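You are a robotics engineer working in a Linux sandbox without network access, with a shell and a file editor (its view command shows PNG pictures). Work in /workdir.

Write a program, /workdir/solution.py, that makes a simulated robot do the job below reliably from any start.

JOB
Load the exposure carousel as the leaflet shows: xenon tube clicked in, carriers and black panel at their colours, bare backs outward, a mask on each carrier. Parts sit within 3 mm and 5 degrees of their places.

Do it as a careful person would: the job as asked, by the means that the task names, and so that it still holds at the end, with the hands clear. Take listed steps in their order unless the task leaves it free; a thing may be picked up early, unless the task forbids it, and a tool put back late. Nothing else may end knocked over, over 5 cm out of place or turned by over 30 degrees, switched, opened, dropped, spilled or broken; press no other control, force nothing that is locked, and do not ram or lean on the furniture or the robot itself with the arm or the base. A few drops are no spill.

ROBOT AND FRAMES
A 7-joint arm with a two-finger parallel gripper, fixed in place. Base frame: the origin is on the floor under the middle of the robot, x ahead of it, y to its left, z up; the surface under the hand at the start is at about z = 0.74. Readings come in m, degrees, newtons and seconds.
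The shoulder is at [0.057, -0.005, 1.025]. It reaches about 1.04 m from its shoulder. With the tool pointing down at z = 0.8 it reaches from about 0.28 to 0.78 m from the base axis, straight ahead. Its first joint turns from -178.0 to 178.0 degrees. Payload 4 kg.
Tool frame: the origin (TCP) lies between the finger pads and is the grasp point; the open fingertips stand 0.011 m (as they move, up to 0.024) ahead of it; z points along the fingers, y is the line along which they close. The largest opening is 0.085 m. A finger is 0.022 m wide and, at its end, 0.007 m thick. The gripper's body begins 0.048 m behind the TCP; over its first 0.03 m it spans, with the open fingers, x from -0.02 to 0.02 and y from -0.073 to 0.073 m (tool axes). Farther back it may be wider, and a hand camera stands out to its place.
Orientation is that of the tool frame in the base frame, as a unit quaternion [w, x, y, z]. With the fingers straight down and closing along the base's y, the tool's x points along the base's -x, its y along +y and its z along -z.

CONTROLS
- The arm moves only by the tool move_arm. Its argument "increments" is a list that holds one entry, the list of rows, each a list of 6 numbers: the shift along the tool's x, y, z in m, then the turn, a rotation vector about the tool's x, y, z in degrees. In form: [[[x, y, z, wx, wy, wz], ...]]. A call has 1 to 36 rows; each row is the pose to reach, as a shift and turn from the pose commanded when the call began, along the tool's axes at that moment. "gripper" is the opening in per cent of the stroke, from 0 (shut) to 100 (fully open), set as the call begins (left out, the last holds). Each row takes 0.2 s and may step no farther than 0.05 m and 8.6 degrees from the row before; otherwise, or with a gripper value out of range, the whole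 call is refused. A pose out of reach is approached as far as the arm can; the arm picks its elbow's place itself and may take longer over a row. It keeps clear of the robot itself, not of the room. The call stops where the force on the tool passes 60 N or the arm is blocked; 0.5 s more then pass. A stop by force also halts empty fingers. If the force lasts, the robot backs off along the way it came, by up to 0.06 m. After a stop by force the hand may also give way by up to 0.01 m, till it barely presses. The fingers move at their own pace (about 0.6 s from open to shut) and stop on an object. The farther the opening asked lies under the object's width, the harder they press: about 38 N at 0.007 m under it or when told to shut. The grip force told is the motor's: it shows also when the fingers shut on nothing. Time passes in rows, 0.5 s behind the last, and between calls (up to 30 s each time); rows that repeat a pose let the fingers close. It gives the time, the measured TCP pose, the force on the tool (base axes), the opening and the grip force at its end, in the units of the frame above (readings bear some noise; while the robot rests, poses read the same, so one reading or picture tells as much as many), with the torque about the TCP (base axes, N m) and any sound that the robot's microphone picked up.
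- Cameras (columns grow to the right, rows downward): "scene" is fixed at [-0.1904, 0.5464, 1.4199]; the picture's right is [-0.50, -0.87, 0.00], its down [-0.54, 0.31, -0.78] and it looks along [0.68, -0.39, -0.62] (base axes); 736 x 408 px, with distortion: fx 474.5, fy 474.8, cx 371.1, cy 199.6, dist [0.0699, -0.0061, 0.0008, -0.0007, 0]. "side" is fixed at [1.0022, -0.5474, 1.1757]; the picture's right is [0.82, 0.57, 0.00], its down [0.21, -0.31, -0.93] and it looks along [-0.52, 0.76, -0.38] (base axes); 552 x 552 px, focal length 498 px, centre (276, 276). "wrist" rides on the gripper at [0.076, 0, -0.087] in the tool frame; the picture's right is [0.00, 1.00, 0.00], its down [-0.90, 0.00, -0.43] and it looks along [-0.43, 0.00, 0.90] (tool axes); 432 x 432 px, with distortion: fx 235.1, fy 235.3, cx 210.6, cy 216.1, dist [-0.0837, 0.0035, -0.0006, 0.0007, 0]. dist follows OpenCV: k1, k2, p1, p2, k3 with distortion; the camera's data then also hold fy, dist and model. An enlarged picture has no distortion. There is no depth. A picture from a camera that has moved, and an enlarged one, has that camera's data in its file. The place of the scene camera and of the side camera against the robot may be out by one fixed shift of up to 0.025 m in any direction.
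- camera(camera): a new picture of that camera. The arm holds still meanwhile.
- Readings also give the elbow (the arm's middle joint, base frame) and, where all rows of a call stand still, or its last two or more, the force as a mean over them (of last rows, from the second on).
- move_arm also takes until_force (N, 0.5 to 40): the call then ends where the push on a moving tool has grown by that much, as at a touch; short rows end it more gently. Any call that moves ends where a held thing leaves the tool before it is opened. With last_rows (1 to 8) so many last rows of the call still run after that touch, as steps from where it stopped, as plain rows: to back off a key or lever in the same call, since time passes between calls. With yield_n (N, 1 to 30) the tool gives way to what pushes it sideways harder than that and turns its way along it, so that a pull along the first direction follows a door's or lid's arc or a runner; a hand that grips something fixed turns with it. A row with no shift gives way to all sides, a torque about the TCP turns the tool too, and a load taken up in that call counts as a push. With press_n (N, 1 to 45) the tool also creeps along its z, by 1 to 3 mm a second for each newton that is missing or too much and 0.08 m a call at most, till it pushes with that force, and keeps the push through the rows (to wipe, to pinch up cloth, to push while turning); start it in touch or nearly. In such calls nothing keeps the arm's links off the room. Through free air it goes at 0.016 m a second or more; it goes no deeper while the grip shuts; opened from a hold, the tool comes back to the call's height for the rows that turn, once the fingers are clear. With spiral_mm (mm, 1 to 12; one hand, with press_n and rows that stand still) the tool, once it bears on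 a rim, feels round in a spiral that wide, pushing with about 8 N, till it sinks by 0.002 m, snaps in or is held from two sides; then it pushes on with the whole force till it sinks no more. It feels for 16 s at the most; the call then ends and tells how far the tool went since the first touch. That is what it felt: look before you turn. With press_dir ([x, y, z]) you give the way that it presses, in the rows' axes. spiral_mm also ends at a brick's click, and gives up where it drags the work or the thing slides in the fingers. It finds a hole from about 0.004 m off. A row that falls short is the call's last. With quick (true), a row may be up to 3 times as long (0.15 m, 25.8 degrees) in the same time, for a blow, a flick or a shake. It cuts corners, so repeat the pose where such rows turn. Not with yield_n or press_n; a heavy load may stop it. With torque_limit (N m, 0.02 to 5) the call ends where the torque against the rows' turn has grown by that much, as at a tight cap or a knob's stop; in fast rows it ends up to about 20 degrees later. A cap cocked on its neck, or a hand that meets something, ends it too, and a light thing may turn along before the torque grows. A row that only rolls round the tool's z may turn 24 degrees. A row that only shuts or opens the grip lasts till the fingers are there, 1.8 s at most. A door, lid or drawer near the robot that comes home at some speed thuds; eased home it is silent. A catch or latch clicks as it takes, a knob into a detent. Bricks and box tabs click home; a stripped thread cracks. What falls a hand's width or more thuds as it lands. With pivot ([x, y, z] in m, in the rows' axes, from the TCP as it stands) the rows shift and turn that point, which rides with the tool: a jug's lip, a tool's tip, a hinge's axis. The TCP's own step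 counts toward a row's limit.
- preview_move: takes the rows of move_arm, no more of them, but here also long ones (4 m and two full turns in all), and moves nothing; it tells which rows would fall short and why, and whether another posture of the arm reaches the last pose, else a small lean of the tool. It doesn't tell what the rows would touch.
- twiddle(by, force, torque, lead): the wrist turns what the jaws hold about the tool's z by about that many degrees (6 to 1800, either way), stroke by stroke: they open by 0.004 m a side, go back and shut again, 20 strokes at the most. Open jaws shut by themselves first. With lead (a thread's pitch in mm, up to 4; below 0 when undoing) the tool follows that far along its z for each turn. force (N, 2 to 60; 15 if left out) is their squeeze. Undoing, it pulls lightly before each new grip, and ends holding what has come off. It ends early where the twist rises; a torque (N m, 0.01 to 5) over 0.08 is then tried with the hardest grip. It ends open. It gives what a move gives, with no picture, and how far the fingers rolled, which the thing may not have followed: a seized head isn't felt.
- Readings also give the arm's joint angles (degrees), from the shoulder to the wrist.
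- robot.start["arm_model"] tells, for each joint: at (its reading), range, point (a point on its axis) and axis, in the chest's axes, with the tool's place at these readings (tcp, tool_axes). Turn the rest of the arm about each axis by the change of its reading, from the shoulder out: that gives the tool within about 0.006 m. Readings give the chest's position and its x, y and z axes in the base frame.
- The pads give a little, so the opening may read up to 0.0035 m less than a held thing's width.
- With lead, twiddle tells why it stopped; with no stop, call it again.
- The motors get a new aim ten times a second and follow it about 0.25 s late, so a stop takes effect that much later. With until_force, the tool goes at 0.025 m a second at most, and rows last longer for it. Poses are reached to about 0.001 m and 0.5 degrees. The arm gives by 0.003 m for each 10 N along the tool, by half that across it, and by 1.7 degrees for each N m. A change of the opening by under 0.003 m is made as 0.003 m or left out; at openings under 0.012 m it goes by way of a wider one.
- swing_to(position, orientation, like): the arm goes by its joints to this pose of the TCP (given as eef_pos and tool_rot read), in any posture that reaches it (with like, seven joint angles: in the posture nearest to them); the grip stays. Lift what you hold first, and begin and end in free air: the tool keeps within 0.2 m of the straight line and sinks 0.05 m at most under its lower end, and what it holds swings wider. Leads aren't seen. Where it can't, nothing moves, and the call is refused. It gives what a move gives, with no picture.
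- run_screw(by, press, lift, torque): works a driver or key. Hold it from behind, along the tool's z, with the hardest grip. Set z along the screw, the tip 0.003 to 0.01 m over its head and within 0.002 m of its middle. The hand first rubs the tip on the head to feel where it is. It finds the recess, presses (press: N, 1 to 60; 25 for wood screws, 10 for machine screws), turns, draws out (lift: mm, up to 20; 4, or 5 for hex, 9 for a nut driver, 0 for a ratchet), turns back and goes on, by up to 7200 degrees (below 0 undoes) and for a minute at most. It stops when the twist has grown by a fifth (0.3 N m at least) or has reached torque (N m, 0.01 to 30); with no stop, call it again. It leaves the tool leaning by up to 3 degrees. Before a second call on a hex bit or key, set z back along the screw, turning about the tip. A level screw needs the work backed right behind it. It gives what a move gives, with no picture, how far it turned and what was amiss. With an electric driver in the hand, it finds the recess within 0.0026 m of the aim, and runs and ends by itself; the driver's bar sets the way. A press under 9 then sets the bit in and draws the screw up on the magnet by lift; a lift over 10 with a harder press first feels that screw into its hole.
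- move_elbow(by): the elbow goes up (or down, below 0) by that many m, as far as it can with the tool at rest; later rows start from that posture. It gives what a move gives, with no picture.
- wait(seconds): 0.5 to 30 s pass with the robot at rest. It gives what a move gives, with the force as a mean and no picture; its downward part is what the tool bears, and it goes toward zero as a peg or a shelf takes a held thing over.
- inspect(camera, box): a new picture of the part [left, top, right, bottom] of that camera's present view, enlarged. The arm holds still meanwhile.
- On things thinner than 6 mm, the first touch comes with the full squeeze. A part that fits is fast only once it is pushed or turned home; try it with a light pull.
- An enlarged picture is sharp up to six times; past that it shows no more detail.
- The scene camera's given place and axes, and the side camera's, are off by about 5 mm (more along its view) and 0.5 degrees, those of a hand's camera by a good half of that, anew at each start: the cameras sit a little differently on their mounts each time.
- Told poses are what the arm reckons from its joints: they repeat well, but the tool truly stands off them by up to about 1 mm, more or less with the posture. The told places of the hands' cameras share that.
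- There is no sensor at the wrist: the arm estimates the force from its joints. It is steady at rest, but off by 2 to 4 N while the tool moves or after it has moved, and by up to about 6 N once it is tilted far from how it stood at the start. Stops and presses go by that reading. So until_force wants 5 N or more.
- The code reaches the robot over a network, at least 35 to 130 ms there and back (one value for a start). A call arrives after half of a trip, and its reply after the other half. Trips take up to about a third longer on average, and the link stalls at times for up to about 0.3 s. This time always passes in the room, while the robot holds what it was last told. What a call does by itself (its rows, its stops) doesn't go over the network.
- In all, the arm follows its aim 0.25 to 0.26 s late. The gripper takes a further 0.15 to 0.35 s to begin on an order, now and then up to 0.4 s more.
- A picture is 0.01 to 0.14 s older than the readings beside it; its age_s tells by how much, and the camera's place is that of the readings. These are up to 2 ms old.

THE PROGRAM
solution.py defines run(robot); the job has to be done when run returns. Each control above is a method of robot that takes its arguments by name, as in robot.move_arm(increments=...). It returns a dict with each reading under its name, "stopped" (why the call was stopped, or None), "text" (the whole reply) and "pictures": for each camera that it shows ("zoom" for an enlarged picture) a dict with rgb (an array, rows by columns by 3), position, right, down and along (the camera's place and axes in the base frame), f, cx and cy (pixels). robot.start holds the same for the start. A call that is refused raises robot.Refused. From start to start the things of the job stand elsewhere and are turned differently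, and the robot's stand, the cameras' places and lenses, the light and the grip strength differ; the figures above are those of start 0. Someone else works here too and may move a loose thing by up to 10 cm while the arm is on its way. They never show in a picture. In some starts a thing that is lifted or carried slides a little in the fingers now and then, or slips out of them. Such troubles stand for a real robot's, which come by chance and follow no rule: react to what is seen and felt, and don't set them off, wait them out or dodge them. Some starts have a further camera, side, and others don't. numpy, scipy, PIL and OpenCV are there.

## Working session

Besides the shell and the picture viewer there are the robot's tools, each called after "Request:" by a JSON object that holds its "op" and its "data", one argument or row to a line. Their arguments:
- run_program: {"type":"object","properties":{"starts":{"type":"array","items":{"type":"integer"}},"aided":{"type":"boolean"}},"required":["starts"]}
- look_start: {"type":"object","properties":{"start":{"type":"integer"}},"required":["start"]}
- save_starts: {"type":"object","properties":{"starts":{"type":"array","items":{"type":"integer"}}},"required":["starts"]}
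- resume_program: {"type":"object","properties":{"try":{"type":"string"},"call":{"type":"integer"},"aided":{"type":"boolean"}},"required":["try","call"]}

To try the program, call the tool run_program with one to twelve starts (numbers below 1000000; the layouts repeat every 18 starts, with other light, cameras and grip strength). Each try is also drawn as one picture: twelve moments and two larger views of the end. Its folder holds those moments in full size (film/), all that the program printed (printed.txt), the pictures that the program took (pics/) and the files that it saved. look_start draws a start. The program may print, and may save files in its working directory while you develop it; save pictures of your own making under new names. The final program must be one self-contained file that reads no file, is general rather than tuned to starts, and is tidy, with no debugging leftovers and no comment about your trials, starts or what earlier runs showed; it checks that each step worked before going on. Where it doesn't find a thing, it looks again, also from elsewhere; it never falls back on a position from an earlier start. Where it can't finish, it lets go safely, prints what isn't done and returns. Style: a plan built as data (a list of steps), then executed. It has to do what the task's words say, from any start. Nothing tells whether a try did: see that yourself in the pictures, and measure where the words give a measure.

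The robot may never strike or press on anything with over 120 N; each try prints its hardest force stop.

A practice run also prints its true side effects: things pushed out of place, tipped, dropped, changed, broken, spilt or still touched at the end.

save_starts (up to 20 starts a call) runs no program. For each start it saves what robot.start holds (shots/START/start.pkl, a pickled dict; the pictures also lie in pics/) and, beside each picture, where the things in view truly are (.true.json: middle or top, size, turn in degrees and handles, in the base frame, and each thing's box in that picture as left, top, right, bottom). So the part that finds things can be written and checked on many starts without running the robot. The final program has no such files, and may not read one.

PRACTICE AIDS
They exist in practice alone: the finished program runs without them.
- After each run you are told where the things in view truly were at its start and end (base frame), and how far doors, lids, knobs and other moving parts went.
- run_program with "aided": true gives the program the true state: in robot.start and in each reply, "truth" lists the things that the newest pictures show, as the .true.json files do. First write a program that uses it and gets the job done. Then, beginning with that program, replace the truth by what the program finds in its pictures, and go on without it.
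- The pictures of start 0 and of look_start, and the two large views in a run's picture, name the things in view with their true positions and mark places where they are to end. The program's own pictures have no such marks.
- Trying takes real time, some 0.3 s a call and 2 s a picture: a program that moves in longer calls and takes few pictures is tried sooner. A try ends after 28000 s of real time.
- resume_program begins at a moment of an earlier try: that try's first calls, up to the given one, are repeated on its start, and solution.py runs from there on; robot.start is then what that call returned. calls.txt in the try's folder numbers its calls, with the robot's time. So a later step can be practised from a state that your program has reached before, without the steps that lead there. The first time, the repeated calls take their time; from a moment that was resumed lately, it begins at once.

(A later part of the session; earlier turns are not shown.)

```bash
cd /workdir && cat src/f_bench.py
```

```text
# ---------------------------------------------------------------- what is where, and how to move it

@dataclass(eq=False)
class Step:
    """One part goes to its seat."""
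    part: str
    slot: str = None            # the colour of its slot; None is the centre
    seat: float = 0.0           # the height of its foot over the plate at the end
    mouth: float = 0.0          # and where it enters its guide
    moves: int = 0
    failures: int = 0

    def __str__(self):
        return f"{self.part} to the {self.slot} slot" if self.slot else f"{self.part} to the centre"


@dataclass(eq=False)
class Place:
    """A pose in which a part may be put down."""
    frame: np.ndarray
    cost: float = 0.0
    mouth: float = 0.0          # how far above it the part enters a guide
    guide: tuple = None         # outline and pose of what to aim by, and how far from there to look for it
    final: bool = False


@dataclass(eq=False)
class Grip:
    part: Part
    flip: np.ndarray            # the end of the part that counts as its top
    hold: np.ndarray            # the tool's pose in the frame of the part
    pads: np.ndarray            # the frame of the pinch
    width: float
    opening: float
    cost: float


@dataclass(eq=False)
class Move:
    grip: Grip
    place: Place
    release: float              # how far above its place the part is let go
    cost: float


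@dataclass(eq=False)
class Drag:
    """Shut fingers, pressed on a lying part, draw it along."""
    part: Part
    tool: np.ndarray
    way: np.ndarray
    cost: float


RELEASE_GAP = 0.007
DETOUR = 22                     # the cost of putting a part down, or of dragging it, on the way
RISK = 200                      # the cost of a move in which the hand may well brush something


def crowding(gap):
    """The cost of a small gap between the hand and other things."""
    return np.inf if gap < -0.003 else np.interp(gap, (0.0008, 0.0025, 0.006), (16, 3.5, 0)) + RISK * (gap < 0.0008)


def price(move):
    return move.cost if move else np.inf


def within(corners, points):
    """Which points lie over the area that the corners span."""
    return Delaunay(np.array(corners)[:, :2]).find_simplex(points[..., :2]) >= 0


def headroom(things, body, places):
    """How high the TCP must be at each place for body (points about it) to clear the things, however it is turned."""
    spread = np.abs(on_plane(body))
    order = np.argsort(spread)
    under = np.minimum.accumulate(body[order[::-1], 2])[::-1]
    heights = np.full(len(places), CARRY_Z - under[0])
    for top in np.arange(things[:, 2].max(), CARRY_Z - BERTH, -0.004):
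        gaps = cKDTree(things[things[:, 2] > top - 0.004, :2]).query(places[:, :2], distance_upper_bound=0.3)[0]
        heights = np.maximum(heights, top + BERTH - np.interp(gaps - BERTH, spread[order], under, right=1.0))
    return heights


def rack_outline(eye):
    pocket = np.vstack([rectangle(SLOT_HALF[0] - inset, SLOT_HALF[1] - inset, SLOT_TOP, 6, 4) for inset in (0, 0.0025)])
    return np.vstack([carry_edges(shift(*place), pocket) for place in RACK_PLACES]
                     + [circle(radius, SOCKET_TOP, 24, RACK_TUBE) for radius in (0.010, SOCKET_RADIUS)])


class Bench:
    """The carousel, the rack and the parts, and the moves that the arm can make among them."""

    def __init__(self, arm):
        self.arm = arm
        self.parts = [Part(name) for name in ("tube", *COLOURS, "cylinder", "cover", *["mask"] * len(HUES))]
        self.carousel = self.rack = None
        self.labels = []
        self.stood = []         # where parts were found standing on the bare bench
        self.bumps = []         # poses on the way to which the hand met something

    def loose(self, name=None):
        return [part for part in self.parts if part.step is None and name in (None, part.name)]

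    def open_steps(self, plan):
        return [step for step in plan if all(part.step is not step for part in self.parts)]

    def due(self, plan):
        """The open steps that may be taken now: the first one, and the others with that kind of part."""
        steps = self.open_steps(plan)
        return [step for step in steps if KINDS[step.part] is KINDS[steps[0].part]]

    def ready(self, step):
        """Whether a step is open, and the carrier that a mask goes on is in place."""
        return bool(self.open_steps([step])) and not (step.part == "mask" and self.loose(step.slot))

    def lost(self, name):
        return [part for part in self.loose(name) if part.frame is None]

    def slot(self, colour):
        return self.carousel @ slot_frame(self.labels.index(colour))

    def pockets(self):
        return [self.rack @ shift(*place) for place in RACK_PLACES]

    def holders(self):
        return [*map(self.slot, COLOURS), *self.pockets()]

    def in_holder(self, part, holders):
        return part.frame is not None and part.frame[2, 2] > 0.98 and any(
            length(part.frame[:3, 3] - holder[:3, 3]) < 0.005 for holder in holders)

    def shift_rack(self, rack):
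        """Take the rack, with what stands in it, to be at that pose."""
        for part in self.parts:
            if self.in_holder(part, self.pockets() + [self.rack @ shift(*RACK_TUBE)]):
                part.frame = rack @ inverse(self.rack) @ part.frame
        self.rack = rack

    def blockers(self, *but):
        return [(part.frame, part.kind.box) for part in self.parts if part.frame is not None and part not in but]

    def on_fixture(self, points, margin=0.0):
        """Which points lie over the carousel or the rack."""
        return ((np.abs(on_plane(points - self.carousel[:3, 3])) < PLATE_RADIUS + margin)
                | (np.abs(carry(inverse(self.rack), points)[..., :2]) < np.array(RACK_HALF) + margin).all(axis=-1))

    def ground(self, front=-RACK_HALF[1]):
        """Points that span the area known to be bench, with the rack counted from that line backward."""
        rack = carry(self.rack, list(product((-RACK_HALF[0], RACK_HALF[0]), (front, RACK_HALF[1]), [0])))
        return np.vstack([*self.stood, rack, carry(self.carousel, circle(PLATE_RADIUS, 0, 24)[:, :3])])

    def floor(self, points, margin):
        return TABLE_Z + PLATE * self.on_fixture(points, margin)

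    def evidence(self, part, views):
        """What the views show of a lost part. The dark mouths of the holders say little about a dark one."""
        evidence = Evidence(views, part.name, Terrain(self.floor, self.obstacles(part)))
        if part.name in ("black", "mask"):
            for holder in self.holders():
                evidence.discount(carry(holder, box_shell(*SLOT_HALF, SLOT_TOP)))
        return evidence

    def set_flat(self, kind, frame):
        """The pose flat on the floor that is nearest to the given one."""
        pivot = carry(frame, kind.pivot)
        axis = max(np.vstack([frame[:3, :3].T, -frame[:3, :3].T]), key=lambda axis: axis[2])
        hinge = unit(np.cross(axis, UP)) * np.radians(angle_between(axis, UP))
        flat = shift(*pivot) @ twist(np.r_[0, 0, 0, hinge]) @ shift(*-pivot) @ frame
        shell = carry(flat, kind.shell)
        return shift(z=(self.floor(shell, -0.004) - shell[:, 2]).max()) @ flat

    def could_be(self, part, frame):
        """Whether a pose is neither that of another such part nor inside of something."""
        middle = carry(frame, part.kind.height / 2 * UP)
        others = [other for other in self.parts if other.name == part.name and other.frame is not None]
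        local = carry(inverse(frame), self.obstacles(part))
        inside = (np.abs(local - part.kind.box[0].mean(axis=0)) < np.diff(part.kind.box[0], axis=0) / 2 - 0.003).all(axis=1)
        if part.kind.round:
            inside &= np.abs(np.abs(on_plane(local)) / part.kind.half[0] - 0.68) < 0.1
        return inside.sum() < 6 and all(length(other.middle() - middle) > 0.012 for other in others)

    def beat(self, first):
        """Spots from which to search the bench, the nearest to the first one first."""
        spots = lattice(0.66, 0.66, 0.23) + first
        ground = np.vstack([self.ground() + 0.13 * heading(angle) for angle in range(0, 360, 45)])
        spots = spots[within(ground, spots) & (np.abs(on_plane(spots - self.arm.shoulder)) < 0.85)]
        return [first, *sorted(spots, key=lambda spot: length(spot - first))]

    def obstacles(self, but=None):
        disc = lattice(PLATE_RADIUS, PLATE_RADIUS, 0.007)
        holder, socket = box_shell(*SLOT_HALF, SLOT_TOP), round_shell(SOCKET_RADIUS, SOCKET_TOP)
        points = [carry(self.carousel, disc[np.linalg.norm(disc, axis=1) < PLATE_RADIUS]),
                  carry(self.carousel, round_shell(PLATE_RADIUS, 0)), carry(self.rack, lattice(*RACK_HALF, 0.007)),
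                  carry(self.carousel, socket), carry(self.rack @ shift(*RACK_TUBE), socket)]
        points += [carry(frame, holder) for frame in self.holders()]
        return np.vstack(points + [part.shell() for part in self.parts if part is not but and part.frame is not None])

    def seats(self, step):
        kind = KINDS[step.part]
        base = self.slot(step.slot) if step.slot else self.carousel
        guide = (carousel_outline, self.carousel, ways(0.003, 0.003))
        if kind is MASK:
            guide = (carrier_outline, next(part.frame for part in self.parts if part.name == step.slot), ways(0.003, 0.003, yaw=2))
        yaws = range(0, 360, 15) if kind.round else (0, 180) if kind is MASK else (0,)
        return [Place(base @ standing((0, 0, step.seat), yaw), 0, step.mouth - step.seat, guide, True) for yaw in yaws]

    def free_places(self, part, rest, spin=30):
        """Places on the bare bench for a part that lies as rest has it, the roomiest first."""
        shell = carry(rest, part.kind.shell)
        rest, half = shift(*-shell.mean(axis=0)[:2], -shell[:, 2].min()) @ rest, np.ptp(shell[:, :2], axis=0) / 2
        things = cKDTree(self.obstacles(part)[:, :2])
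        spots = lattice(0.45, 0.45, 0.015) + [*self.carousel[:2, 3], TABLE_Z]
        spots = spots[within(self.ground(), spots) & (things.query(spots[:, :2])[0] > half.min() + 0.01)]
        places = []
        for yaw in range(0, 360, spin):
            room = things.query((spots[:, None] + carry(turn("z", yaw), lattice(*half, 0.012)))[..., :2])[0].min(axis=1)
            roomy = distinct([standing(spot, yaw) @ rest for spot in spots], room, (0, 0, 0), 0.035)
            places += [Place(frame, DETOUR + 150 * max(0.0, 0.04 - room)) for room, frame in roomy[:10] if room > 0.011]
        return sorted(places, key=lambda place: place.cost)

    def stands(self, part):
        """Places where a part can wait upright for a better grip."""
        guide = (rack_outline, self.rack, ways(0.008, 0.008, yaw=2))
        if part.kind is TUBE:
            return [Place(self.rack @ standing((*RACK_TUBE, 0), yaw), DETOUR, SOCKET_TOP, guide) for yaw in range(0, 360, 15)]
        if part.kind is CARRIER:
            return [Place(pocket @ turn("z", yaw), DETOUR, SLOT_TOP, guide)
                    for pocket in self.pockets() for yaw in (0, 180) if self.has_room(part, pocket, 0.004)]
        return self.free_places(part, np.eye(4))

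    def niches(self, part, step):
        """Poses in its guides, at any depth, in which a lost part may have come to rest."""
        places = [place for place in self.seats(step) + self.stands(part) if place.guide]
        places = places[::24 if part.kind.round else 1]
        return [shift(z=height) @ place.frame for place in places for height in np.arange(0, place.mouth - 0.005, 0.012)]

    def seat_at(self, part, step):
        """The pose of the step's seat if the part has come to rest in it, else None."""
        ends = [(0, 0, 0), (0, 0, part.kind.height)] + [(0, 0.02, 0)] * (not part.kind.round)
        for flip, seat in product(part.kind.flips, self.seats(step)):
            if np.linalg.norm(carry(part.frame @ flip, ends) - carry(seat.frame, ends), axis=1).max() < 0.005:
                return seat.frame
        return None

    def beds(self, part):
        """Places where a fallen part can be laid, on any of its sides, so that a slanted hand can stand it up."""
        kind, things, places = part.kind, self.obstacles(part), []
        for pads, width, _ in list(kind.pinches(True))[::3 if kind.round else 1]:
            for place in self.free_places(part, turn("y", -90) @ inverse(pads), 15):
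                tool = place.frame @ grip_frame(pads, width, -45)
                place.cost += self.arm.strain(shift(z=0.04) @ tool)
                if np.isfinite(place.cost) and clearance(tool, width + RELEASE_GAP, things) > 0.002:
                    places.append(place)
        return places

    def has_room(self, part, frame, margin):
        """Whether nothing is in the way of a carrier that is to stand in a holder."""
        local = carry(inverse(frame), self.obstacles(part))
        low, high = part.kind.box[0] + [(-margin, -margin, SLOT_TOP + 0.002), (margin, margin, margin)]
        return not ((local > low) & (local < high)).all(axis=1).any()

    def route(self, part, body, start, end):
        """The TCP's corners for carrying a part low and well over the bench, round tall things where it can, else over."""
        ground = self.ground(front=-0.008)
        stops = np.array(list(product(np.arange(-0.539, 0.9, 0.022), np.arange(-0.66, 0.66, 0.022), [0.0])))
        stops = carry(self.rack, stops)[:, :2]
        stops = stops[np.abs(on_plane(stops - start[:2])) + np.abs(on_plane(stops - end[:2])) < length((end - start)[:2]) + 0.14]
        stops = np.vstack([start[:2], end[:2], stops[within([*ground, start, end], stops)]])
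        low, cell = stops.min(axis=0), 0.004
        grid = np.stack(np.meshgrid(*[np.arange(a, b + 2 * cell, cell) for a, b in zip(low, stops.max(axis=0))], indexing="ij"), axis=-1)
        needed = headroom(self.obstacles(part), body, grid.reshape(-1, 2)).reshape(grid.shape[:2])
        outside = ~within(ground, grid)
        lengths, heights, astray = np.abs(on_plane(stops[:, None] - stops)), 0.0, 0.0
        for share in np.linspace(0, 1, 50):
            cells = tuple(np.rint((stops[:, None] + share * (stops - stops[:, None]) - low) / cell).astype(int).T)
            heights, astray = np.maximum(heights, needed[cells].T), astray + outside[cells].T / 50
        costs = np.where(lengths < 0.3, lengths * (1 + 60 * (heights - needed.min()) + 4 * astray) + 0.03, np.inf)
        toward_end, path = dijkstra(costs, indices=1, return_predecessors=True)[1], [0]
        while path[-1] != 1:
            path.append(toward_end[path[-1]])
        levels = np.r_[start[2], heights[path[:-1], path[1:]], end[2]]
        levels = np.minimum(np.maximum.accumulate(levels), np.maximum.accumulate(levels[::-1])[::-1])
        levels[-2] = max(levels[-2:])
        return np.array([(*stops[stop], level) for i, level in enumerate(levels[1:-1]) for stop in path[i:i + 2]])

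    def wariness(self, tool):
        """The cost of going again where the hand has met something."""
        return DETOUR * sum(length(bump[:3, 3] - tool[:3, 3]) < 0.015 and abs(bump[:3, 1] @ tool[:3, 1]) > 0.9 for bump in self.bumps)

    def grips(self, part):
        """The ways to take a part from where it is."""
        kind, things = part.kind, self.obstacles(part)
        things = things[np.abs(on_plane(things - part.middle())) < 0.3]
        for flip, (pads, width, cost), tilt in product(kind.flips, kind.pinches(part.upright()), np.arange(-180, 180, 7.5)):
            start, hold = part.frame @ flip, grip_frame(pads, width, tilt)
            tool = start @ hold
            if slant(tool) > 62 or clearance(hold, width + 0.008, kind.shell) < 0.003:
                continue
            cost += slant(tool) / 20 + abs(tilt) / 20 + self.wariness(tool) + self.arm.strain(tool)
            cost += self.arm.strain(shift(z=0.04) @ tool) + self.arm.lifting(tool)
            if not np.isfinite(cost):
                continue
            bite = PAD * abs(tool[2, 2]) + 0.011 * abs(tool[2, 0])
            options = []
            for back, gap in product((0.0, bite - 0.005, bite - 0.0026), (0.016, RELEASE_GAP)):
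                eased = shift(z=back) @ tool
                room = min(clearance(eased, width + gap, things), lowest(eased, width) - TABLE_Z)
                if abs(tool[2, 1]) > 0.05:
                    room = min(room, clearance(part.approach(eased, width, 0.018), width + gap, things))
                options.append((crowding(room) + 700 * back + (gap < 0.01), back, gap))
                if room > 0.006:
                    break
            extra, back, gap = min(options)
            if np.isfinite(extra):
                yield Grip(part, flip, inverse(start) @ shift(z=back) @ tool, pads, width, width + gap, cost + extra)

    def best_move(self, grips, places, best=None):
        """The cheapest pair of a grip and a place, unless the given move is cheaper."""
        least = min((place.cost for place in places), default=np.inf)
        things = {part: self.obstacles(part) for part in {grip.part for grip in grips}}
        for grip, place in product(sorted(grips, key=lambda grip: grip.cost), places):
            if grip.cost + least >= price(best):
                break
            tool = place.frame @ grip.hold
            if slant(tool) > 62:
                continue
            cost = grip.cost + place.cost + slant(tool) / 20 + self.arm.strain(shift(z=place.mouth + 0.015) @ tool)
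            if cost < price(best):
                cost += self.arm.lifting(tool) + 12 * self.out_of_sight(grip, place)
            slides = place.final and grip.part.kind is MASK
            for release in np.arange(0.024, 0.075, 0.006) if slides else (0.0,):
                if cost + 150 * release >= price(best):
                    break
                last = shift(z=release) @ tool
                room = min(clearance(last, grip.width + RELEASE_GAP, things[grip.part]), lowest(last, grip.width) - TABLE_Z)
                total = cost + 150 * release + crowding(room)
                if total < price(best):
                    best = Move(grip, place, release, total)
        return best

    def out_of_sight(self, grip, place):
        """Whether other parts would hide the foot of the held part from the camera, over its guide."""
        held = shift(z=place.mouth + 0.025) @ place.frame
        eye, foot = carry(held @ grip.hold, CAMERA_AT), held[None, :3, 3]
        return bool(place.guide) and any(hidden_by(*blocker, eye, foot)[0] for blocker in self.blockers(grip.part))

    def drags(self, part):
        """Ways to draw a part that lies about flat into the open, the most promising first."""
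        kind, things, shell = part.kind, self.obstacles(part), part.shell()
        if abs(part.frame[2, 2 if kind is COVER else 1]) < 0.85:
            return
        things = things[np.abs(on_plane(things - part.middle())) < 0.35]
        above = things[things[:, 2] > shell[:, 2].min() + 0.003]
        nearest, tallest = cKDTree(above[:, :2]), cKDTree(np.vstack([things[things[:, 2] > CARRY_Z, :2], [0, 0]]))
        outline = shell + 0.002 * unit(part.middle() - shell)
        borne, ends = within(outline, above), []
        axis = bearing(part.frame[:3, 2])
        for angle in range(0, 360, 180 if kind in (TUBE, CYLINDER) else 30):
            for reach in np.arange(0.01, 0.115, 0.01):
                way = reach * heading(axis + angle)
                under = within(outline + way, above)
                if (under & ~borne).any() or not within(self.ground(), part.middle() + way):
                    break
                spots = (shell + way)[:, :2]
                room = np.minimum(nearest.query(spots)[0], 0.025).mean() + np.minimum(tallest.query(spots)[0], 0.1).mean() / 2
                ends += [(room - reach / 20, shift(*way))] * int(reach > 0.015)
        touches = []
        for spot, yaw, tilt in product(np.linspace(0.012, kind.height - 0.012, 1 + int(kind.height / 0.025)),
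                                       range(0, 360, 30), (0, 20, -20, 40, -40)):
            tool = shift(*carry(part.frame, spot * UP) + min(kind.half[1], kind.height / 2) * UP) @ pointing_down(yaw, tilt)
            tool = shift(z=0.011 * abs(tool[2, 0])) @ tool @ shift(z=-fingertip(0))
            cost = abs(tilt) / 10 + self.wariness(tool) + self.arm.strain(tool) + self.arm.lifting(tool)
            if np.isfinite(cost) and clearance(tool, 0, things) > 0.003:
                touches.append((cost, tool))
        for _, end in distinct([end for _, end in ends], np.array([room for room, _ in ends]), (0, 0, 0), 0.025):
            def skew(tool):
                lead = on_plane(carry(tool, fingertip(0) * UP) - part.middle()) / on_plane(unit(end[:3, 3]))
                return 200 * abs(lead.imag) + 100 * max(0.0, 0.01 - lead.real)

            for cost, tool in sorted(((cost + skew(tool), tool) for cost, tool in touches), key=lambda touch: touch[0]):
                if all(clearance(row, 0, things) > 0.003 and np.isfinite(self.arm.strain(row)) for row in between(tool, end @ tool, 0.012)):
                    yield Drag(part, tool, end[:3, 3], DETOUR + cost)
                    break

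    @contextmanager
    def supposing(self, frames):
        """Let some parts be elsewhere for a while."""
        before = {part: part.frame for part in frames}
        for part in frames:
            part.frame = frames[part]
        yield
        for part in frames:
            part.frame = before[part]

    def cheapest(self, parts, step, halts):
        """The first move of the cheapest way to carry one of the parts to the step's seat, with the cost of the whole way, or None.

        halts make the places where a part may be put down on the way, those nearest to the end first.
        """
        grips = {part: list(self.grips(part)) for part in parts}
        seats = [seat for seat in self.seats(step) if step.part not in COLOURS or self.has_room(parts[0], seat.frame, 0.001)]
        move = self.best_move(sum(grips.values(), []), seats)
        for level, part in product(range(len(halts)), parts):
            places = halts[level](part) if seats and grips[part] and price(move) > DETOUR * (level + 1) else []
            for _ in range(8):
                first = self.best_move(grips[part], places, move)
                if first is move:
                    break
                places.remove(first.place)
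                with self.supposing({part: first.place.frame}):
                    rest = price(self.cheapest([part], step, halts[:level]))
                if first.cost + rest < price(move):
                    move = replace(first, cost=first.cost + rest)
                    if rest < DETOUR * (level + 1):
                        break
        return move

    def easiest(self, parts, step):
        """The first move of the cheapest way to the step's seat, which may begin with a drag, or None."""
        halts = (self.stands, self.beds)
        move = self.cheapest(parts, step, halts)
        for part in parts if price(move) > 2 * DETOUR else []:
            for drag in islice(self.drags(part), 6):
                if drag.cost + DETOUR < price(move):
                    with self.supposing({part: self.set_flat(part.kind, shift(*drag.way) @ part.frame)}):
                        cost = drag.cost + price(self.cheapest([part], step, halts))
                    move = replace(drag, cost=cost) if cost < price(move) else move
        return move

    def clearing(self, part, step):
        """A move that takes a loaded carrier back to the rack, if without a few of them a fallen part can be got at."""
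        masked = [other.step.slot for other in self.parts if other.kind is MASK and other.step] + [step.slot]
        near = [other for other in self.parts if other.kind is CARRIER and other.step and other.name not in masked
                and length(other.middle() - part.middle()) < 0.16]
        near.sort(key=lambda other: length(other.middle() - part.middle()))
        for group in [*combinations(near[:4], 1), *combinations(near[:4], 2), *combinations(near[:4], 3)]:
            with self.supposing(dict.fromkeys(group)):
                helps = price(self.easiest([part], step)) < RISK
            move = self.best_move(list(self.grips(group[0])), self.stands(group[0])) if helps else None
            if price(move) < RISK:
                return move
        return None

    def next_move(self, step):
        """The next move for a step. A part that has fallen onto a fixture goes before its fellows; a risky move comes last."""
        parts = [part for part in self.loose(step.part) if part.frame is not None]
        if not parts:
            raise Trouble(f"the {step.part} is not in sight")
        for group in [[part] for part in parts if self.on_fixture(part.middle(), 0.04) and len(parts) > 1] + [parts]:
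            move = self.easiest(group, step)
            if price(move) >= RISK:
                move = self.clearing(group[0], step) or move
            if price(move) < RISK:
                return move
        if not (move and step.failures):
            raise Trouble(f"no grip gets at the {step.part}")
        return move
```

```bash
cd /workdir && sed -n 1,260p src/g_job.py
```

```text
# ---------------------------------------------------------------- the hand camera

class Camera:
    """Takes enlarged pictures of chosen points."""

    def __init__(self, robot, arm):
        self.robot, self.arm = robot, arm
        self.lens = robot.start["pictures"]["wrist"]
        self.size = self.lens["rgb"].shape[0]
        self.mount = np.eye(4)

    def pixels(self, tool, points):
        """Where points show in the whole picture, and how far off they are."""
        local = (carry(inverse(tool), points) - CAMERA_AT) @ CAMERA_AXES.T
        flat = np.clip(local[:, :2] / np.maximum(local[:, 2:], 1e-3), -1.3, 1.3)
        bent = flat * (1 + self.lens["dist"][0] * np.sum(flat ** 2, axis=1, keepdims=True))
        return bent * self.lens["f"] + [self.lens["cx"], self.lens["cy"]], local[:, 2]

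    def zoom(self, box):
        picture = self.robot.inspect(camera="wrist", box=[int(edge) for edge in box])["pictures"]["zoom"]
        return View(picture, self.mount, [(self.arm.tool, hand_boxes(self.arm.opening)[:-2])])

    def look(self, points, margin):
        pixels, depths = self.pixels(self.arm.tool, points)
        half = np.ptp(pixels, axis=0).max() / 2 + margin / max(depths.min(), 0.05) * self.lens["f"]
        half = np.clip(half, self.size / 12, self.size / 2)
        middle = np.clip((pixels.min(axis=0) + pixels.max(axis=0)) / 2, half, self.size - half)
        return self.zoom(np.r_[middle - half, middle + half])

    def pose_at(self, eye, yaw, tilt):
        """The tool's pose that brings the camera to eye, or as near to it as the arm safely can."""
        turned = pointing_down(yaw, tilt)
        return self.arm.raised(shift(*eye - turned[:3, :3] @ CAMERA_AT) @ turned, TRAVEL_Z)

    def look_from(self, eye, points, margin):
        """Bring the camera to eye, turned in the handiest way that shows the points, and look."""
        def cost(tool):
            pixels = self.pixels(tool, points)[0] / self.size
            blind = np.mean(((pixels < 0.04) | (pixels > (0.96, 0.62))).any(axis=1))
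            return (20 * blind + 60 * length(carry(tool, CAMERA_AT) - eye) + min(self.arm.strain(tool), 50)
                    + angle_between(tool[:3, 0], self.arm.tool[:3, 0]) / 90 + slant(tool) / 30)

        tools = [min((self.pose_at(eye, yaw, tilt) for tilt in (0, 12, 24)), key=cost) for yaw in range(0, 360, 20)]
        for tool in sorted(tools, key=cost)[:6:2]:
            with suppress(Trouble):
                self.arm.travel(tool)
                break
        return self.look(points, margin)

    def look_round(self, points, margin, first, offset, height):
        """Four pictures of the points, from four sides."""
        spot = points.mean(axis=0)
        azimuth = bearing(spot - self.arm.shoulder) + first
        return [self.look_from([*(spot + offset * heading(azimuth + side))[:2], TABLE_Z + height], points, margin)
                for side in (0, 90, 180, 270)]

    def overlook(self, azimuth, radius, height=0.5):
        """A wide picture from high above, that far out from the shoulder."""
        eye = [*(self.arm.shoulder + radius * heading(azimuth))[:2], TABLE_Z + height]
        self.arm.travel(self.pose_at(eye, azimuth, 25), TABLE_Z + 0.3)
        return self.zoom(np.array([0.17, 0.0, 0.83, 0.66]) * self.size)


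# ---------------------------------------------------------------- the job

CALIBRATION = [  # the camera's yaw, height, setback and sidestep, and the tool's tilt
    (-120, 0.27, 0.02, 0.0, 0), (-120, 0.38, 0.10, 0.05, 0), (-40, 0.27, -0.03, 0.0, 25), (-40, 0.26, 0.09, -0.04, 0),
    (40, 0.38, 0.03, 0.0, 10), (40, 0.26, 0.08, 0.04, 0), (120, 0.27, 0.02, 0.0, 0), (120, 0.30, 0.10, -0.05, 0)]
SURVEYS = [  # azimuth from the carousel and distance from the shoulder
    [(42, 0.38), (30, 0.50), (18, 0.36), (5, 0.50), (-8, 0.36), (-20, 0.52), (-31, 0.36), (-43, 0.48)],
    [(-55, 0.40), (-36, 0.56), (-20, 0.30), (-10, 0.58), (8, 0.30), (22, 0.58), (34, 0.30), (52, 0.48)]]
NUDGES = [[(0, 0)], [(0, 0), (0, 1.2), (0, -1.2)], [(1.5, 0), (-1.5, 0), (0, 2.2), (0, -2.2), (2.8, 0), (-2.8, 0)]]
SEARCH_RADIUS = 0.18
TRIES, GOES = 7, 3      # moves in one go at a step, and goes at it


class Job:
    def __init__(self, robot):
        self.robot, self.arm = robot, Arm(robot)
        self.camera, self.bench = Camera(robot, self.arm), Bench(self.arm)
        self.held = None        # the pose of the held part in the tool's frame
        self.dismissed = []     # names and places of things that a close look did not bear out

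    # -------- getting to know the bench

    def find_carousel(self):
        scene = self.robot.start["pictures"]["scene"]
        aim = scene["position"] + scene["along"] * (TABLE_Z - scene["position"][2]) / scene["along"][2]
        for offset, radius in product((0, -22, 22, -44, 44, -66, 66), (0.42, 0.55)):
            view = self.camera.overlook(bearing(aim - self.arm.shoulder) + offset, radius)
            carousel = spot_carousel([view], TABLE_Z + PLATE)
            if carousel is not None and self.measure_carousel(carousel):
                return
        raise Trouble("the carousel is not in sight")

    def measure_carousel(self, carousel):
        """Look at it from all round; that also shows how the camera sits on the hand."""
        centre, views = carousel[:3, 3], []
        for yaw, height, setback, sidestep, tilt in CALIBRATION:
            yaw += bearing(centre - self.arm.shoulder)
            eye = centre + height * UP + setback * heading(yaw) + sidestep * heading(yaw + 90)
            self.arm.travel(self.camera.pose_at(eye, yaw, tilt))
            self.robot.wait(seconds=0.5)
            views.append(self.camera.look(carry(carousel, round_shell(PLATE_RADIUS, 0)), 0.01))
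        carousel, mount, agreed = calibrate(views, carousel)
        labels, mismatch = name_colours([colour_at(views, carry(carousel, label_points(i))) for i in range(7)])
        if agreed < 0.7 or mismatch > 0.6:
            return False
        self.bench.carousel, self.bench.labels, self.camera.mount = carousel, labels, mount
        return True

    def find_rack(self, views):
        """Find the rack by its coloured carriers; the black panel and the tube have the other places."""
        bench, level = self.bench, TABLE_Z + PLATE
        found = {name: seek_standing(Evidence(views, name), CARRIER, bench.carousel[:3, 3], 0.6, level)[:1] for name in HUES}
        found = {name: best[0][1] for name, best in found.items() if best and best[0][0] > 0.5}
        bench.rack = fit_rack(list(found.values()))
        if bench.rack is None:
            return False
        pockets = bench.pockets()
        for name, frame in found.items():
            gaps = [length(pocket[:3, 3] - frame[:3, 3]) for pocket in pockets]
            if min(gaps) < 0.015:
                bench.loose(name)[0].frame = pockets.pop(int(np.argmin(gaps)))
        black = Evidence(views, "black").match(HEAD_STENCIL, np.array(pockets))
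        bench.loose("black")[0].frame = pockets[black.argmax()]
        bench.loose("tube")[0].frame = bench.rack @ shift(*RACK_TUBE)
        return True

    def take_stock(self):
        """Look the bench over, if need be from other places too, for the rack and the parts that stand about."""
        bench, views = self.bench, []
        azimuth = bearing(bench.carousel[:3, 3] - self.arm.shoulder)
        for survey in SURVEYS:
            views += [self.camera.overlook(azimuth + offset, radius) for offset, radius in survey]
            if bench.rack is not None or self.find_rack(views):
                for name in ("cylinder", "cover", "mask"):
                    self.find_standing(name, views)
            if all(part.frame is not None for part in bench.parts):
                return
        if bench.rack is None:
            raise Trouble("the rack is not in sight")

    def find_standing(self, name, views):
        bench, kind = self.bench, KINDS[name]
        for score, frame in seek_standing(Evidence(views, name), kind, bench.carousel[:3, 3], 0.55, TABLE_Z):
            middle = carry(frame, kind.height / 2 * UP)
            taken = any(length(middle - part.middle()) < 0.025 for part in bench.parts if part.frame is not None)
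            if bench.lost(name) and score > (0.35 if kind is CYLINDER else 0.5) and not (taken or bench.on_fixture(middle, 0.005)):
                bench.lost(name)[0].frame = frame
                bench.stood.append(middle)

    def candidates(self, part, views, seeds):
        """Scores and poses for a lost part, best first. Lying flat counts for a pose, and having led nowhere against it."""
        bench, kind, evidence = self.bench, part.kind, self.bench.evidence(part, views)
        found = [(score, kind.rolled_level(frame)) for score, frame in refine(evidence, kind, seeds)]
        flat = np.array([bench.set_flat(kind, frame) for _, frame in found])
        flat, scores = climb(lambda frames: evidence.fits(kind, frames, 0.001), flat, kind.pivot, SLIDE / 4)
        ranked = []
        for score, frame in [*found, *zip(scores + 0.03, flat)]:
            middle = carry(frame, kind.height / 2 * UP)
            letdowns = sum(name == part.name and length(place - middle) < 0.02 for name, place in self.dismissed)
            if bench.could_be(part, frame):
                ranked.append((score - 0.04 * letdowns, frame))
        return sorted(ranked, key=lambda candidate: -candidate[0])

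    def take_note(self, views):
        """Follow the rack, which may have slid, and the carriers in holders, which may have been tipped."""
        bench = self.bench
        rack, support = fit_edges(views, rack_outline, bench.rack, ways(0.012, 0.012, yaw=3))
        if support > 0.4 and max(length(carry(rack, end) - carry(bench.rack, end)) for end in ((0.1, 0, 0), (-0.1, 0, 0))) > 0.003:
            bench.shift_rack(rack)
        for part in bench.parts:
            if part.kind is CARRIER and bench.in_holder(part, bench.holders()):
                part.frame = tipped(views, part)
                part.step = part.step if part.upright() else None

    def look_over(self, spot):
        views = self.camera.look_round(circle(SEARCH_RADIUS, TABLE_Z + 0.02, 12, spot)[:, :3], 0.0, 45, 0.10, 0.34)
        self.take_note(views)
        return views

    def search(self, part, step):
        """Look for a lost part: first round where it was last, then farther and farther off."""
        bench, kind, best = self.bench, part.kind, (part.kind.sure - 0.07, None)
        for spot in bench.beat(part.last if part.last is not None else bench.carousel[:3, 3] - PLATE * UP):
            views = self.look_over(spot)
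            seeds = seek_fallen(bench.evidence(part, views), kind, spot, SEARCH_RADIUS)
            found = self.candidates(part, views, seeds + bench.niches(part, step))
            leads = distinct([frame for _, frame in found], np.array([score for score, _ in found]), kind.height / 2 * UP, 0.05)
            for _, lead in [lead for lead in leads[:3] if lead[0] > kind.sure - 0.16]:
                close = self.camera.look_round(carry(lead, kind.shell), 0.025, 0, 0.13, 0.28)
                near = [frame for _, frame in found if length(frame[:3, 3] - lead[:3, 3]) < 0.07]
                best = max([best] + self.candidates(part, close + views[::2], near * 3)[:1], key=lambda candidate: candidate[0])
                if best[0] > kind.sure:
                    break
            if best[0] > kind.sure:
                break
        part.frame = best[1]

    # -------- taking a part

    def examine(self, grip):
        """Measure the part from close by, with the hand already turned for the grip."""
        arm, part, kind = self.arm, grip.part, grip.part.kind
        level, views = inverse(part.frame) @ shift(*part.middle()), []
        if part.upright():
            outline, search = kind.outline, ways(0.009, 0.009, yaw=23 if kind is COVER else 0 if kind.round else 10)
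        else:
            outline, search = kind.contour, ways(0.005, 0.005, yaw=4, about=level)
        roomy = clearance(part.approach(part.frame @ grip.hold, grip.width, 0.018), STROKE, self.bench.obstacles(part)) > 0.005
        arm.open(STROKE if roomy else grip.opening)
        for over in (True, False):
            tool, shell = part.approach(part.frame @ grip.hold, grip.width, 0.018), part.shell()
            if over:
                tool = shift(*0.7 * (part.middle() - carry(tool, CAMERA_AT))[:2]) @ tool
            arm.travel(arm.raised(tool, TRAVEL_Z + overhang(tool, arm.opening) if over else 0))
            views.append(self.camera.look(shell[shell[:, 2] > shell[:, 2].max() - 0.04], 0.015 if over else 0.008))
            frame, support = fit_edges(views, outline, part.frame, search, ways(z=0.0005, about=level))
            if support > 0.3:
                part.frame = frame
        if min(support, fit_edges(views[1:], outline, part.frame, ways(0.002, 0.002, about=level))[1]) <= 0.3:
            raise Astray("it is not where it was seen")

    def pick(self, grip):
        arm, part, tool = self.arm, grip.part, grip.part.frame @ grip.hold
        above = part.approach(tool, grip.width, 0.004)
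        arm.open(grip.opening)
        arm.descend([above])
        arm.settle(above)
        if not arm.line(tool, 0.005, until_force=8) and arm.tool[2, 3] > tool[2, 3] + 0.003:
            arm.line(above)
            raise Trouble("something is in the way of the fingers")
        arm.settle(tool)
        if not arm.close_on(grip.width):
            arm.open(grip.opening)
            arm.line(above)
            raise Astray("the fingers did not close on it")
        self.held, arm.sounds = inverse(grip.hold), ""

    def drag(self, drag):
        arm = self.arm
        arm.open(0)
        arm.travel(shift(z=0.012) @ drag.tool)
        arm.line(shift(z=-0.005) @ drag.tool, 0.003, until_force=6)
        if arm.tool[2, 3] > drag.tool[2, 3] + 0.005:
            raise Trouble("something is in the way of the fingers")
        arm.line(shift(*drag.way) @ arm.aim, 0.006, press_n=10, press_dir=(-arm.aim[2, :3]).tolist())
        drag.part.lose(drag.part.middle() + drag.way)
        arm.rise(TRAVEL_Z)

    # -------- setting it down

    def bring(self, part, tool):
        """Carry the held part to a pose of the tool, no higher than the things on the way call for."""
        arm, tool = self.arm, self.arm.raised(tool, 0)
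        turned = arm.turning(tool)[0]
        body = np.vstack([hand_points(arm.opening), carry(self.held, part.kind.shell)])
        body = np.vstack([body @ turned(share).T for share in np.linspace(0, 1, 7)])
```

```bash
cd /workdir && sed -n 261,520p src/g_job.py; cat x_res.py | cut -c1-300; cat x_hook.py x_drops.py; cat mkres.py
```

```text
        corners = self.bench.route(part, body, arm.aim[:3, 3], tool[:3, 3])
        arm.rise(corners[0, 2])
        corners[0] = arm.aim[:3, 3]
        if arm.thread(corners, tool):
            arm.descend([tool])
        else:
            arm.travel(tool, self.bench.obstacles(part)[:, 2].max() + 2 * BERTH - body[:, 2].min())

    def measure_hold(self, grip, views):
        """Find how the part sits in the fingers, taking it to have slid no more than the views call for."""
        kind, fits = grip.part.kind, []
        pads, quarter = grip.pads, (kind.height - kind.holds[0] + PAD) / 4
        for doubt, drop, x, z, pitch in ((0.0, 0, 0.0015, 0, 0), (0.06, 0, 0.0015, 0.01, 0), (0.08, 3 * quarter, 0.0015, quarter, 0),
                                         (0.12, 0, 0.006, 0.01, 5), (0.14, 3 * quarter, 0.006, quarter, 5),
                                         (0.16, 0, 0.005, 0.005, 12)):
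            frame, support = fit_edges(views, kind.outline, self.arm.tool @ self.held @ shift(z=-drop),
                                       ways(x=x, z=z, pitch=pitch, about=pads),
                                       ways(y=0.001, z=0.0005 * (not z), roll=0.5, pitch=0.5 * (not pitch), yaw=1, about=pads))
            fits.append((support - doubt, frame))
        support, frame = max(fits, key=lambda fit: fit[0])
        if support > 0.35:
            self.held = inverse(self.arm.tool) @ frame
            grip.hold = inverse(self.held)

    def take_aim(self, move):
        """Look at the held part and at its guide. Returns the pose to go for."""
        arm, place, part, kind = self.arm, move.place, move.grip.part, move.grip.part.kind
        shell = carry(arm.tool @ self.held, kind.shell)
        mouth = carry(shift(z=place.mouth) @ place.frame, kind.shell[kind.shell[:, 2] < 0.001])
        views = [self.camera.look(shell, 0.008),
                 self.camera.look(np.vstack([shell[shell[:, 2] < shell[:, 2].min() + 0.005], mouth]), 0.012)]
        for view in views:
            view.blockers += self.bench.blockers(part, *[other for other in self.bench.parts if place.guide and other.frame is place.guide[1]])
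        self.measure_hold(move.grip, views)
        if place.guide is None:
            return place.frame
        outline, base, search = place.guide
        for view in views:
            view.blockers.append((arm.tool @ self.held, kind.box))
        seen, support = fit_edges(views[1:] if place.final else views, outline, base, search)
        return seen @ inverse(base) @ place.frame if support > 0.35 else place.frame

    def lower(self, goal, height, step, force=7):
        """Lower the held part to that height over goal, or until it touches. Returns the height it got to."""
        arm = self.arm
        arm.line(shift(z=height + goal[2, 3] - (arm.aim @ self.held)[2, 3]) @ arm.aim, step, until_force=force)
        return (arm.tool @ self.held)[2, 3] - goal[2, 3]

    def enter(self, goal, move):
        """Try to get the part into its guide and down. If it does not go, draw it out again."""
        arm, mouth = self.arm, move.place.mouth
        entry = shift(z=mouth + 0.004) @ goal @ inverse(self.held)
        if arm.spare(entry) < -0.012:
            raise Trouble("held like that, it can not be brought to its place")
        if not (arm.line(shift(z=0.005) @ entry, 0.005, until_force=8) and arm.line(entry, 0.005, until_force=8)):
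            arm.line(shift(z=0.005) @ arm.aim)
            return False
        arm.settle(entry, self.held[:3, 3])
        height = self.lower(goal, max(mouth - 0.016, -0.003), 0.002)
        for force in (7, 14):
            if move.release + 0.004 < height < mouth - 0.006:
                height = self.lower(goal, move.release or -0.003, 0.003, force)
        if height < move.release + 0.004:
            return True
        arm.line(entry, 0.01)
        return False

    def set_in(self, move):
        """Carry the held part to its place and lower it, into its guide if there is one. Returns its pose."""
        arm, place, part = self.arm, move.place, move.grip.part
        watch = shift(z=place.mouth + 0.025) @ place.frame @ inverse(self.held)
        if part.kind is MASK and place.final:
            watch = shift(*-0.05 * heading(bearing(watch[:3, 0]))) @ watch
        self.bring(part, watch)
        for nudges in NUDGES:
            goal = self.take_aim(move)
            if not place.guide:
                arm.line(shift(z=0.025) @ goal @ inverse(self.held))
                self.lower(goal, -0.003, 0.003)
                return goal
            if any(self.enter(goal @ shift(x / 1000, y / 1000), move) for x, y in nudges):
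                return goal
            arm.line(arm.raised(watch, 0))
        raise Trouble("it does not go into its guide")

    def put(self, move):
        """Bring the held part to its place and let go. A carrier that only leans there is set straight."""
        arm, part, goal = self.arm, move.grip.part, move.place.frame
        offset = inverse(goal) @ arm.tool @ self.held
        if part.kind is CARRIER and length(offset[:3, 3]) < 0.005 and offset[1, 1] > 0.98:
            arm.line(shift(z=0.002) @ goal @ inverse(self.held), 0.003, until_force=15)
            self.lower(goal, -0.002, 0.002)
        else:
            goal = self.set_in(move)
        if part.kind is TUBE and move.place.final:
            self.click_in(goal)
        arm.open(move.grip.width + RELEASE_GAP)
        part.frame, self.held = goal, None
        arm.rise(TRAVEL_Z)

    def click_in(self, goal):
        """Push the tube home: first by the grip, then with shut fingers on its cap."""
        arm = self.arm

        def clicked():
            return "snap" in arm.sounds or "click" in arm.sounds

        for force in (14, 22):
            if not clicked():
                self.lower(goal, -0.012, 0.001, force)
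        if clicked():
            return
        cap = goal[:3, 3] + TUBE.height * UP
        press = shift(*cap + (fingertip(0) + 0.005) * UP) @ pointing_down(bearing(arm.tool[:3, 0]))
        arm.open(2 * TUBE.half[0] + RELEASE_GAP)
        arm.rise(press[2, 3] + 0.01)
        arm.line(press)
        arm.open(0)
        arm.settle(press)
        arm.line(shift(z=-0.025) @ arm.aim, 0.001, until_force=32)
        for force in (38, 45):
            if not clicked():
                arm.run_rows([arm.aim] * 6, press_n=force)
        arm.rise(press[2, 3] + 0.01)
        if not clicked():
            raise Trouble("the tube did not click")

    def sits_right(self, part, seat):
        """Look, from a second side if need be, whether the part is at that seat, and a carrier the right way round."""
        kind = part.kind
        outward = bearing(self.arm.tool[:3, 0] if kind.round else seat[:3, 3] - self.bench.carousel[:3, 3])
        for sidestep in (0, 50):
            eye = seat[:3, 3] + 0.07 * heading(outward + sidestep)
            view = self.camera.look_from([*eye[:2], TABLE_Z + 0.28], carry(seat, kind.shell), 0.008)
            frame, support = fit_edges([view], kind.outline, seat, ways(0.003, 0.003, yaw=23 * (kind is COVER)), ways(z=0.0005))
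            if support > 0.3 and length(frame[:3, 3] - seat[:3, 3]) < 0.003 and (kind is not CARRIER or right_way(view, part, frame)):
                return True
        return False

    # -------- the steps

    def let_go(self):
        """Open fingers that press on something, and take the hand up."""
        if self.arm.holding or self.arm.squeeze > 3:
            self.arm.open(self.arm.opening + RELEASE_GAP)
        self.held = None
        self.arm.rise(TRAVEL_Z)

    def put_back(self, grip):
        """Empty the hand: the held part goes to a stand, or else is lowered onto the bench until it touches."""
        arm, bench, part = self.arm, self.bench, grip.part
        with suppress(Trouble):
            move = bench.best_move([grip], bench.stands(part))
            if move and move.cost - grip.cost < RISK:
                return self.put(move)
        with suppress(Trouble):
            for place in bench.free_places(part, pose((arm.tool @ self.held)[:3, :3]), 360)[:1] if arm.holding else []:
                self.set_in(Move(grip, place, 0.0, 0.0))
        part.lose(arm.tool[:3, 3])
        self.let_go()

    def transfer(self, move, step):
        part = move.grip.part
        part.frame, part.step = part.frame @ move.grip.flip, None
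        self.examine(move.grip)
        self.pick(move.grip)
        self.put(move)
        if move.place.final:
            if not self.sits_right(part, part.frame):
                raise Astray("it is not at its seat")
            part.step = step

    def make(self, move, step):
        """Make one move. After a mishap the hand is emptied, and the part counts as lost unless it was put down."""
        arm, dragged = self.arm, isinstance(move, Drag)
        part = move.part if dragged else move.grip.part
        try:
            self.drag(move) if dragged else self.transfer(move, step)
        except Trouble as trouble:
            print(f"The {part.name}: {trouble}; looking again.")
            if arm.holding:
                self.put_back(move.grip)
                self.look_over(move.place.frame[:3, 3])
                return
            if isinstance(trouble, Astray):
                self.dismissed.append((part.name, part.middle()))
            elif self.held is None:
                self.bench.bumps.append(move.tool if dragged else part.frame @ move.grip.hold)
            part.lose(part.middle() if self.held is None else arm.tool[:3, 3])
            self.let_go()

    def recover(self, step):
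        """Search for the step's lost parts. One may turn out to have dropped into its seat."""
        for part in self.bench.lost(step.part):
            self.search(part, step)
            seat = None if part.frame is None or part.kind is TUBE else self.bench.seat_at(part, step)
            if seat is not None and self.sits_right(part, seat):
                part.frame, part.step = seat, step

    def perform(self, step):
        """Bring one part to its seat; after a mishap, look again and go on from what is there."""
        while self.bench.ready(step):
            if step.moves >= TRIES * (step.failures + 1):
                raise Trouble(f"the {step.part} did not get to its seat")
            step.moves += 1
            self.recover(step)
            if self.bench.ready(step):
                self.make(self.bench.next_move(step), step)

    def execute(self, plan):
        """Work through the open steps. One that fails gets another go, with a fresh look, after the others of its kind."""
        bench = self.bench
        while steps := bench.due(plan):
            step = min(steps, key=lambda step: step.failures)
            for part in bench.loose(step.part):
                if step.failures and part.frame is not None and not part.upright():
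                    part.lose(part.middle())
            try:
                self.perform(step)
            except Trouble:
                step.failures += 1
                if step.failures == GOES:
                    raise

    def review(self):
        """Check the carousel once more, and open the steps again that have come undone."""
        self.look_over(self.bench.carousel[:3, 3])
        for part in self.bench.parts:
            if part.kind in (COVER, MASK) and not self.sits_right(part, part.frame):
                part.lose(part.middle())


def make_plan(bench):
    """The leaflet's steps; the slots are filled from the far side toward the rack, which keeps the way clear."""
    def nearness(colour):
        return -length(bench.slot(colour)[:3, 3] - bench.rack[:3, 3])

    return [Step("tube", mouth=SOCKET_TOP),
            Step("cylinder", mouth=RING_TOP),
            Step("cover", seat=CYLINDER.height - COVER_PLUG, mouth=CYLINDER.height),
            *[Step(colour, colour, mouth=SLOT_TOP) for colour in sorted(COLOURS, key=nearness)],
            *[Step("mask", colour, seat=SLOT_TOP, mouth=CARRIER.height) for colour in HUES]]


def run(robot):
    job, plan = Job(robot), []
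    try:
        job.find_carousel()
        job.take_stock()
        plan = make_plan(job.bench)
        job.execute(plan)
        job.review()
        job.execute(plan)
        print("The carousel is loaded.")
    except (Trouble, robot.Refused) as trouble:
        left = "; ".join(map(str, job.bench.open_steps(plan)))
        print(f"Stopped: {trouble}. Not done: {left or 'the loading'}.")
    job.arm.rise(TRAVEL_Z + 0.08)
RES={'[0.279, 0.489, 0.93]': {'st': {'tool': [[0.5023358765657869, 0.8646690550067706, -0.002468284542243142, 0.2053], [0.864661060562909, -0.5023418723986831, -0.0037274094504319514, 0.5162], [-0.004462898285691446, -0.0002618180364646573, -0.9999900069451734, 0.9933], [0.0, 0.0, 0.0, 1.0]], 'openi
def _run(robot):
    R=min(RES.items(),key=lambda kv:length(np.array(json.loads(kv[0]))-robot.start['eef_pos']))[1]; st=R['st']
    robot.start=dict(robot.start,arm_model=R['model'],pictures={'wrist':dict(R['lens'],rgb=np.zeros((R['size'],1)))})
    J=Job(robot); B=J.bench
    B.carousel,B.rack,B.labels,J.camera.mount=np.array(st['car']),np.array(st['rack']),st['labels'],np.array(st['mount'])
    B.stood=[np.array(g) for g in st['ground']]; plan=make_plan(B); steps={(s.part,s.slot):s for s in plan}
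    for p,(n,f,pl) in zip(B.parts,st['parts']):
        p.frame=None if f is None else np.array(f)
        if f is None: p.lose(J.arm.tool[:3,3])
        elif pl: p.step=steps[n,n if p.kind is CARRIER else None] if p.kind is not MASK else steps['mask',min(HUES,key=lambda h:length(B.slot(h)[:3,3]-p.frame[:3,3]))]
    lost={p.name for p in B.parts if p.frame is None or not p.upright()}
    todo=[s for s in plan if s.part in lost and B.open_steps([s])]
    try: J.execute(todo[:1] if 'mask' in lost else todo); J.execute([s for s in plan if s.part in COLOURS and s.part not in lost and s.slot in ST.get('cleared',())]); print('done',lost)
    except Trouble as e: print('FAILED',e)
    J.arm.rise(TRAVEL_Z+0.08)

DROP={'at':None}
_rr=Arm.run_rows
def _run_rows(self,poses,**o):
    if self.holding and DROP['at'] is not None and not o:
        prev=self.aim
        for i,p in enumerate(poses):
            DROP['at']-=length(p[:3,3]-prev[:3,3]); prev=p
            if DROP['at']<0:
                DROP['at']=None; log('FORCED DROP',desc(p)[0])
                if i>1: _rr(self,poses[:i-1])
                return _rr(self,poses[max(i-1,0):i+3],gripper=100*(self.opening+0.005)/STROKE)
    return _rr(self,poses,**o)
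Arm.run_rows=_run_rows

CHANCE={'tube':0.6,'cylinder':0.5,'cover':0.5,'mask':0.5}
_pick=Job.pick
def _p(self,grip):
    DROP['at']=None; _pick(self,grip)
    if 'rng' not in ST: ST['rng']=np.random.default_rng(int(abs(self.bench.carousel[0,3])*1e6))
    if not getattr(grip.part,'dropped',0) and ST['rng'].random()<CHANCE.get(grip.part.name,0.6): DROP['at']=ST['rng'].uniform(0.04,0.26)
    grip.part.dropped=1
Job.pick=_p
_aim=Job.take_aim
def _a(self,m): DROP['at']=None; return _aim(self,m)
Job.take_aim=_a
_beat=Bench.beat
Bench.beat=lambda self,f:_beat(self,f)[:3]
_ex=Job.execute
def _e(self,plan):
    while True:
        try: return _ex(self,plan)
        except Trouble as e:
            bad=max(plan,key=lambda s:s.failures); log('GIVE UP',bad,e); print('GIVE UP',bad,e)
            plan[:]=[s for s in plan if s is not bad and not (s.part=='mask' and s.slot==bad.part) and not (s.part=='cover' and bad.part=='cylinder')]
Job.execute=_e
# mkres.py run:call ... -> x_res.py (dev harness that restores the believed state at a resumed call)
from show import *
D={}
for a in sys.argv[1:]:
    run,n=a.split(':'); n=int(n); s=int(run.split('start')[1]); rec=[json.loads(l) for l in open('runs/%s/rec.jsonl'%run)]
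    st=[r for r in rec if r['name']=='inspect' and r['n']>=n][0]['state']; S0=load(s); w=S0['pictures']['wrist']
    e=rec[n-1]; assert e['n']==n
    D[str(np.round(e['rep']['eef_pos'],3).tolist())]=dict(st=st,model=json.loads(json.dumps(S0['arm_model'],default=lambda o:np.asarray(o).tolist())),lens={k:np.asarray(w[k]).tolist() for k in('f','cx','cy','dist')},size=w['rgb'].shape[0])
open('x_res.py','w').write('RES='+repr(D)+'''
def _run(robot):
    R=min(RES.items(),key=lambda kv:length(np.array(json.loads(kv[0]))-robot.start['eef_pos']))[1]; st=R['st']
    robot.start=dict(robot.start,arm_model=R['model'],pictures={'wrist':dict(R['lens'],rgb=np.zeros((R['size'],1)))})
    J=Job(robot); B=J.bench
    B.carousel,B.rack,B.labels,J.camera.mount=np.array(st['car']),np.array(st['rack']),st['labels'],np.array(st['mount'])
    B.stood=[np.array(g) for g in st['ground']]; plan=make_plan(B); steps={(s.part,s.slot):s for s in plan}
    for p,(n,f,pl) in zip(B.parts,st['parts']):
        p.frame=None if f is None else np.array(f)
        if f is None: p.lose(J.arm.tool[:3,3])
        elif pl: p.step=steps[n,n if p.kind is CARRIER else None] if p.kind is not MASK else steps['mask',min(HUES,key=lambda h:length(B.slot(h)[:3,3]-p.frame[:3,3]))]
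    lost={p.name for p in B.parts if p.frame is None or not p.upright()}
    todo=[s for s in plan if s.part in lost and B.open_steps([s])]
    try: J.execute(todo[:1] if 'mask' in lost else todo); J.execute([s for s in plan if s.part in COLOURS and s.part not in lost and s.slot in ST.get('cleared',())]); print('done',lost)
    except Trouble as e: print('FAILED',e)
    J.arm.rise(TRAVEL_Z+0.08)
''')
```

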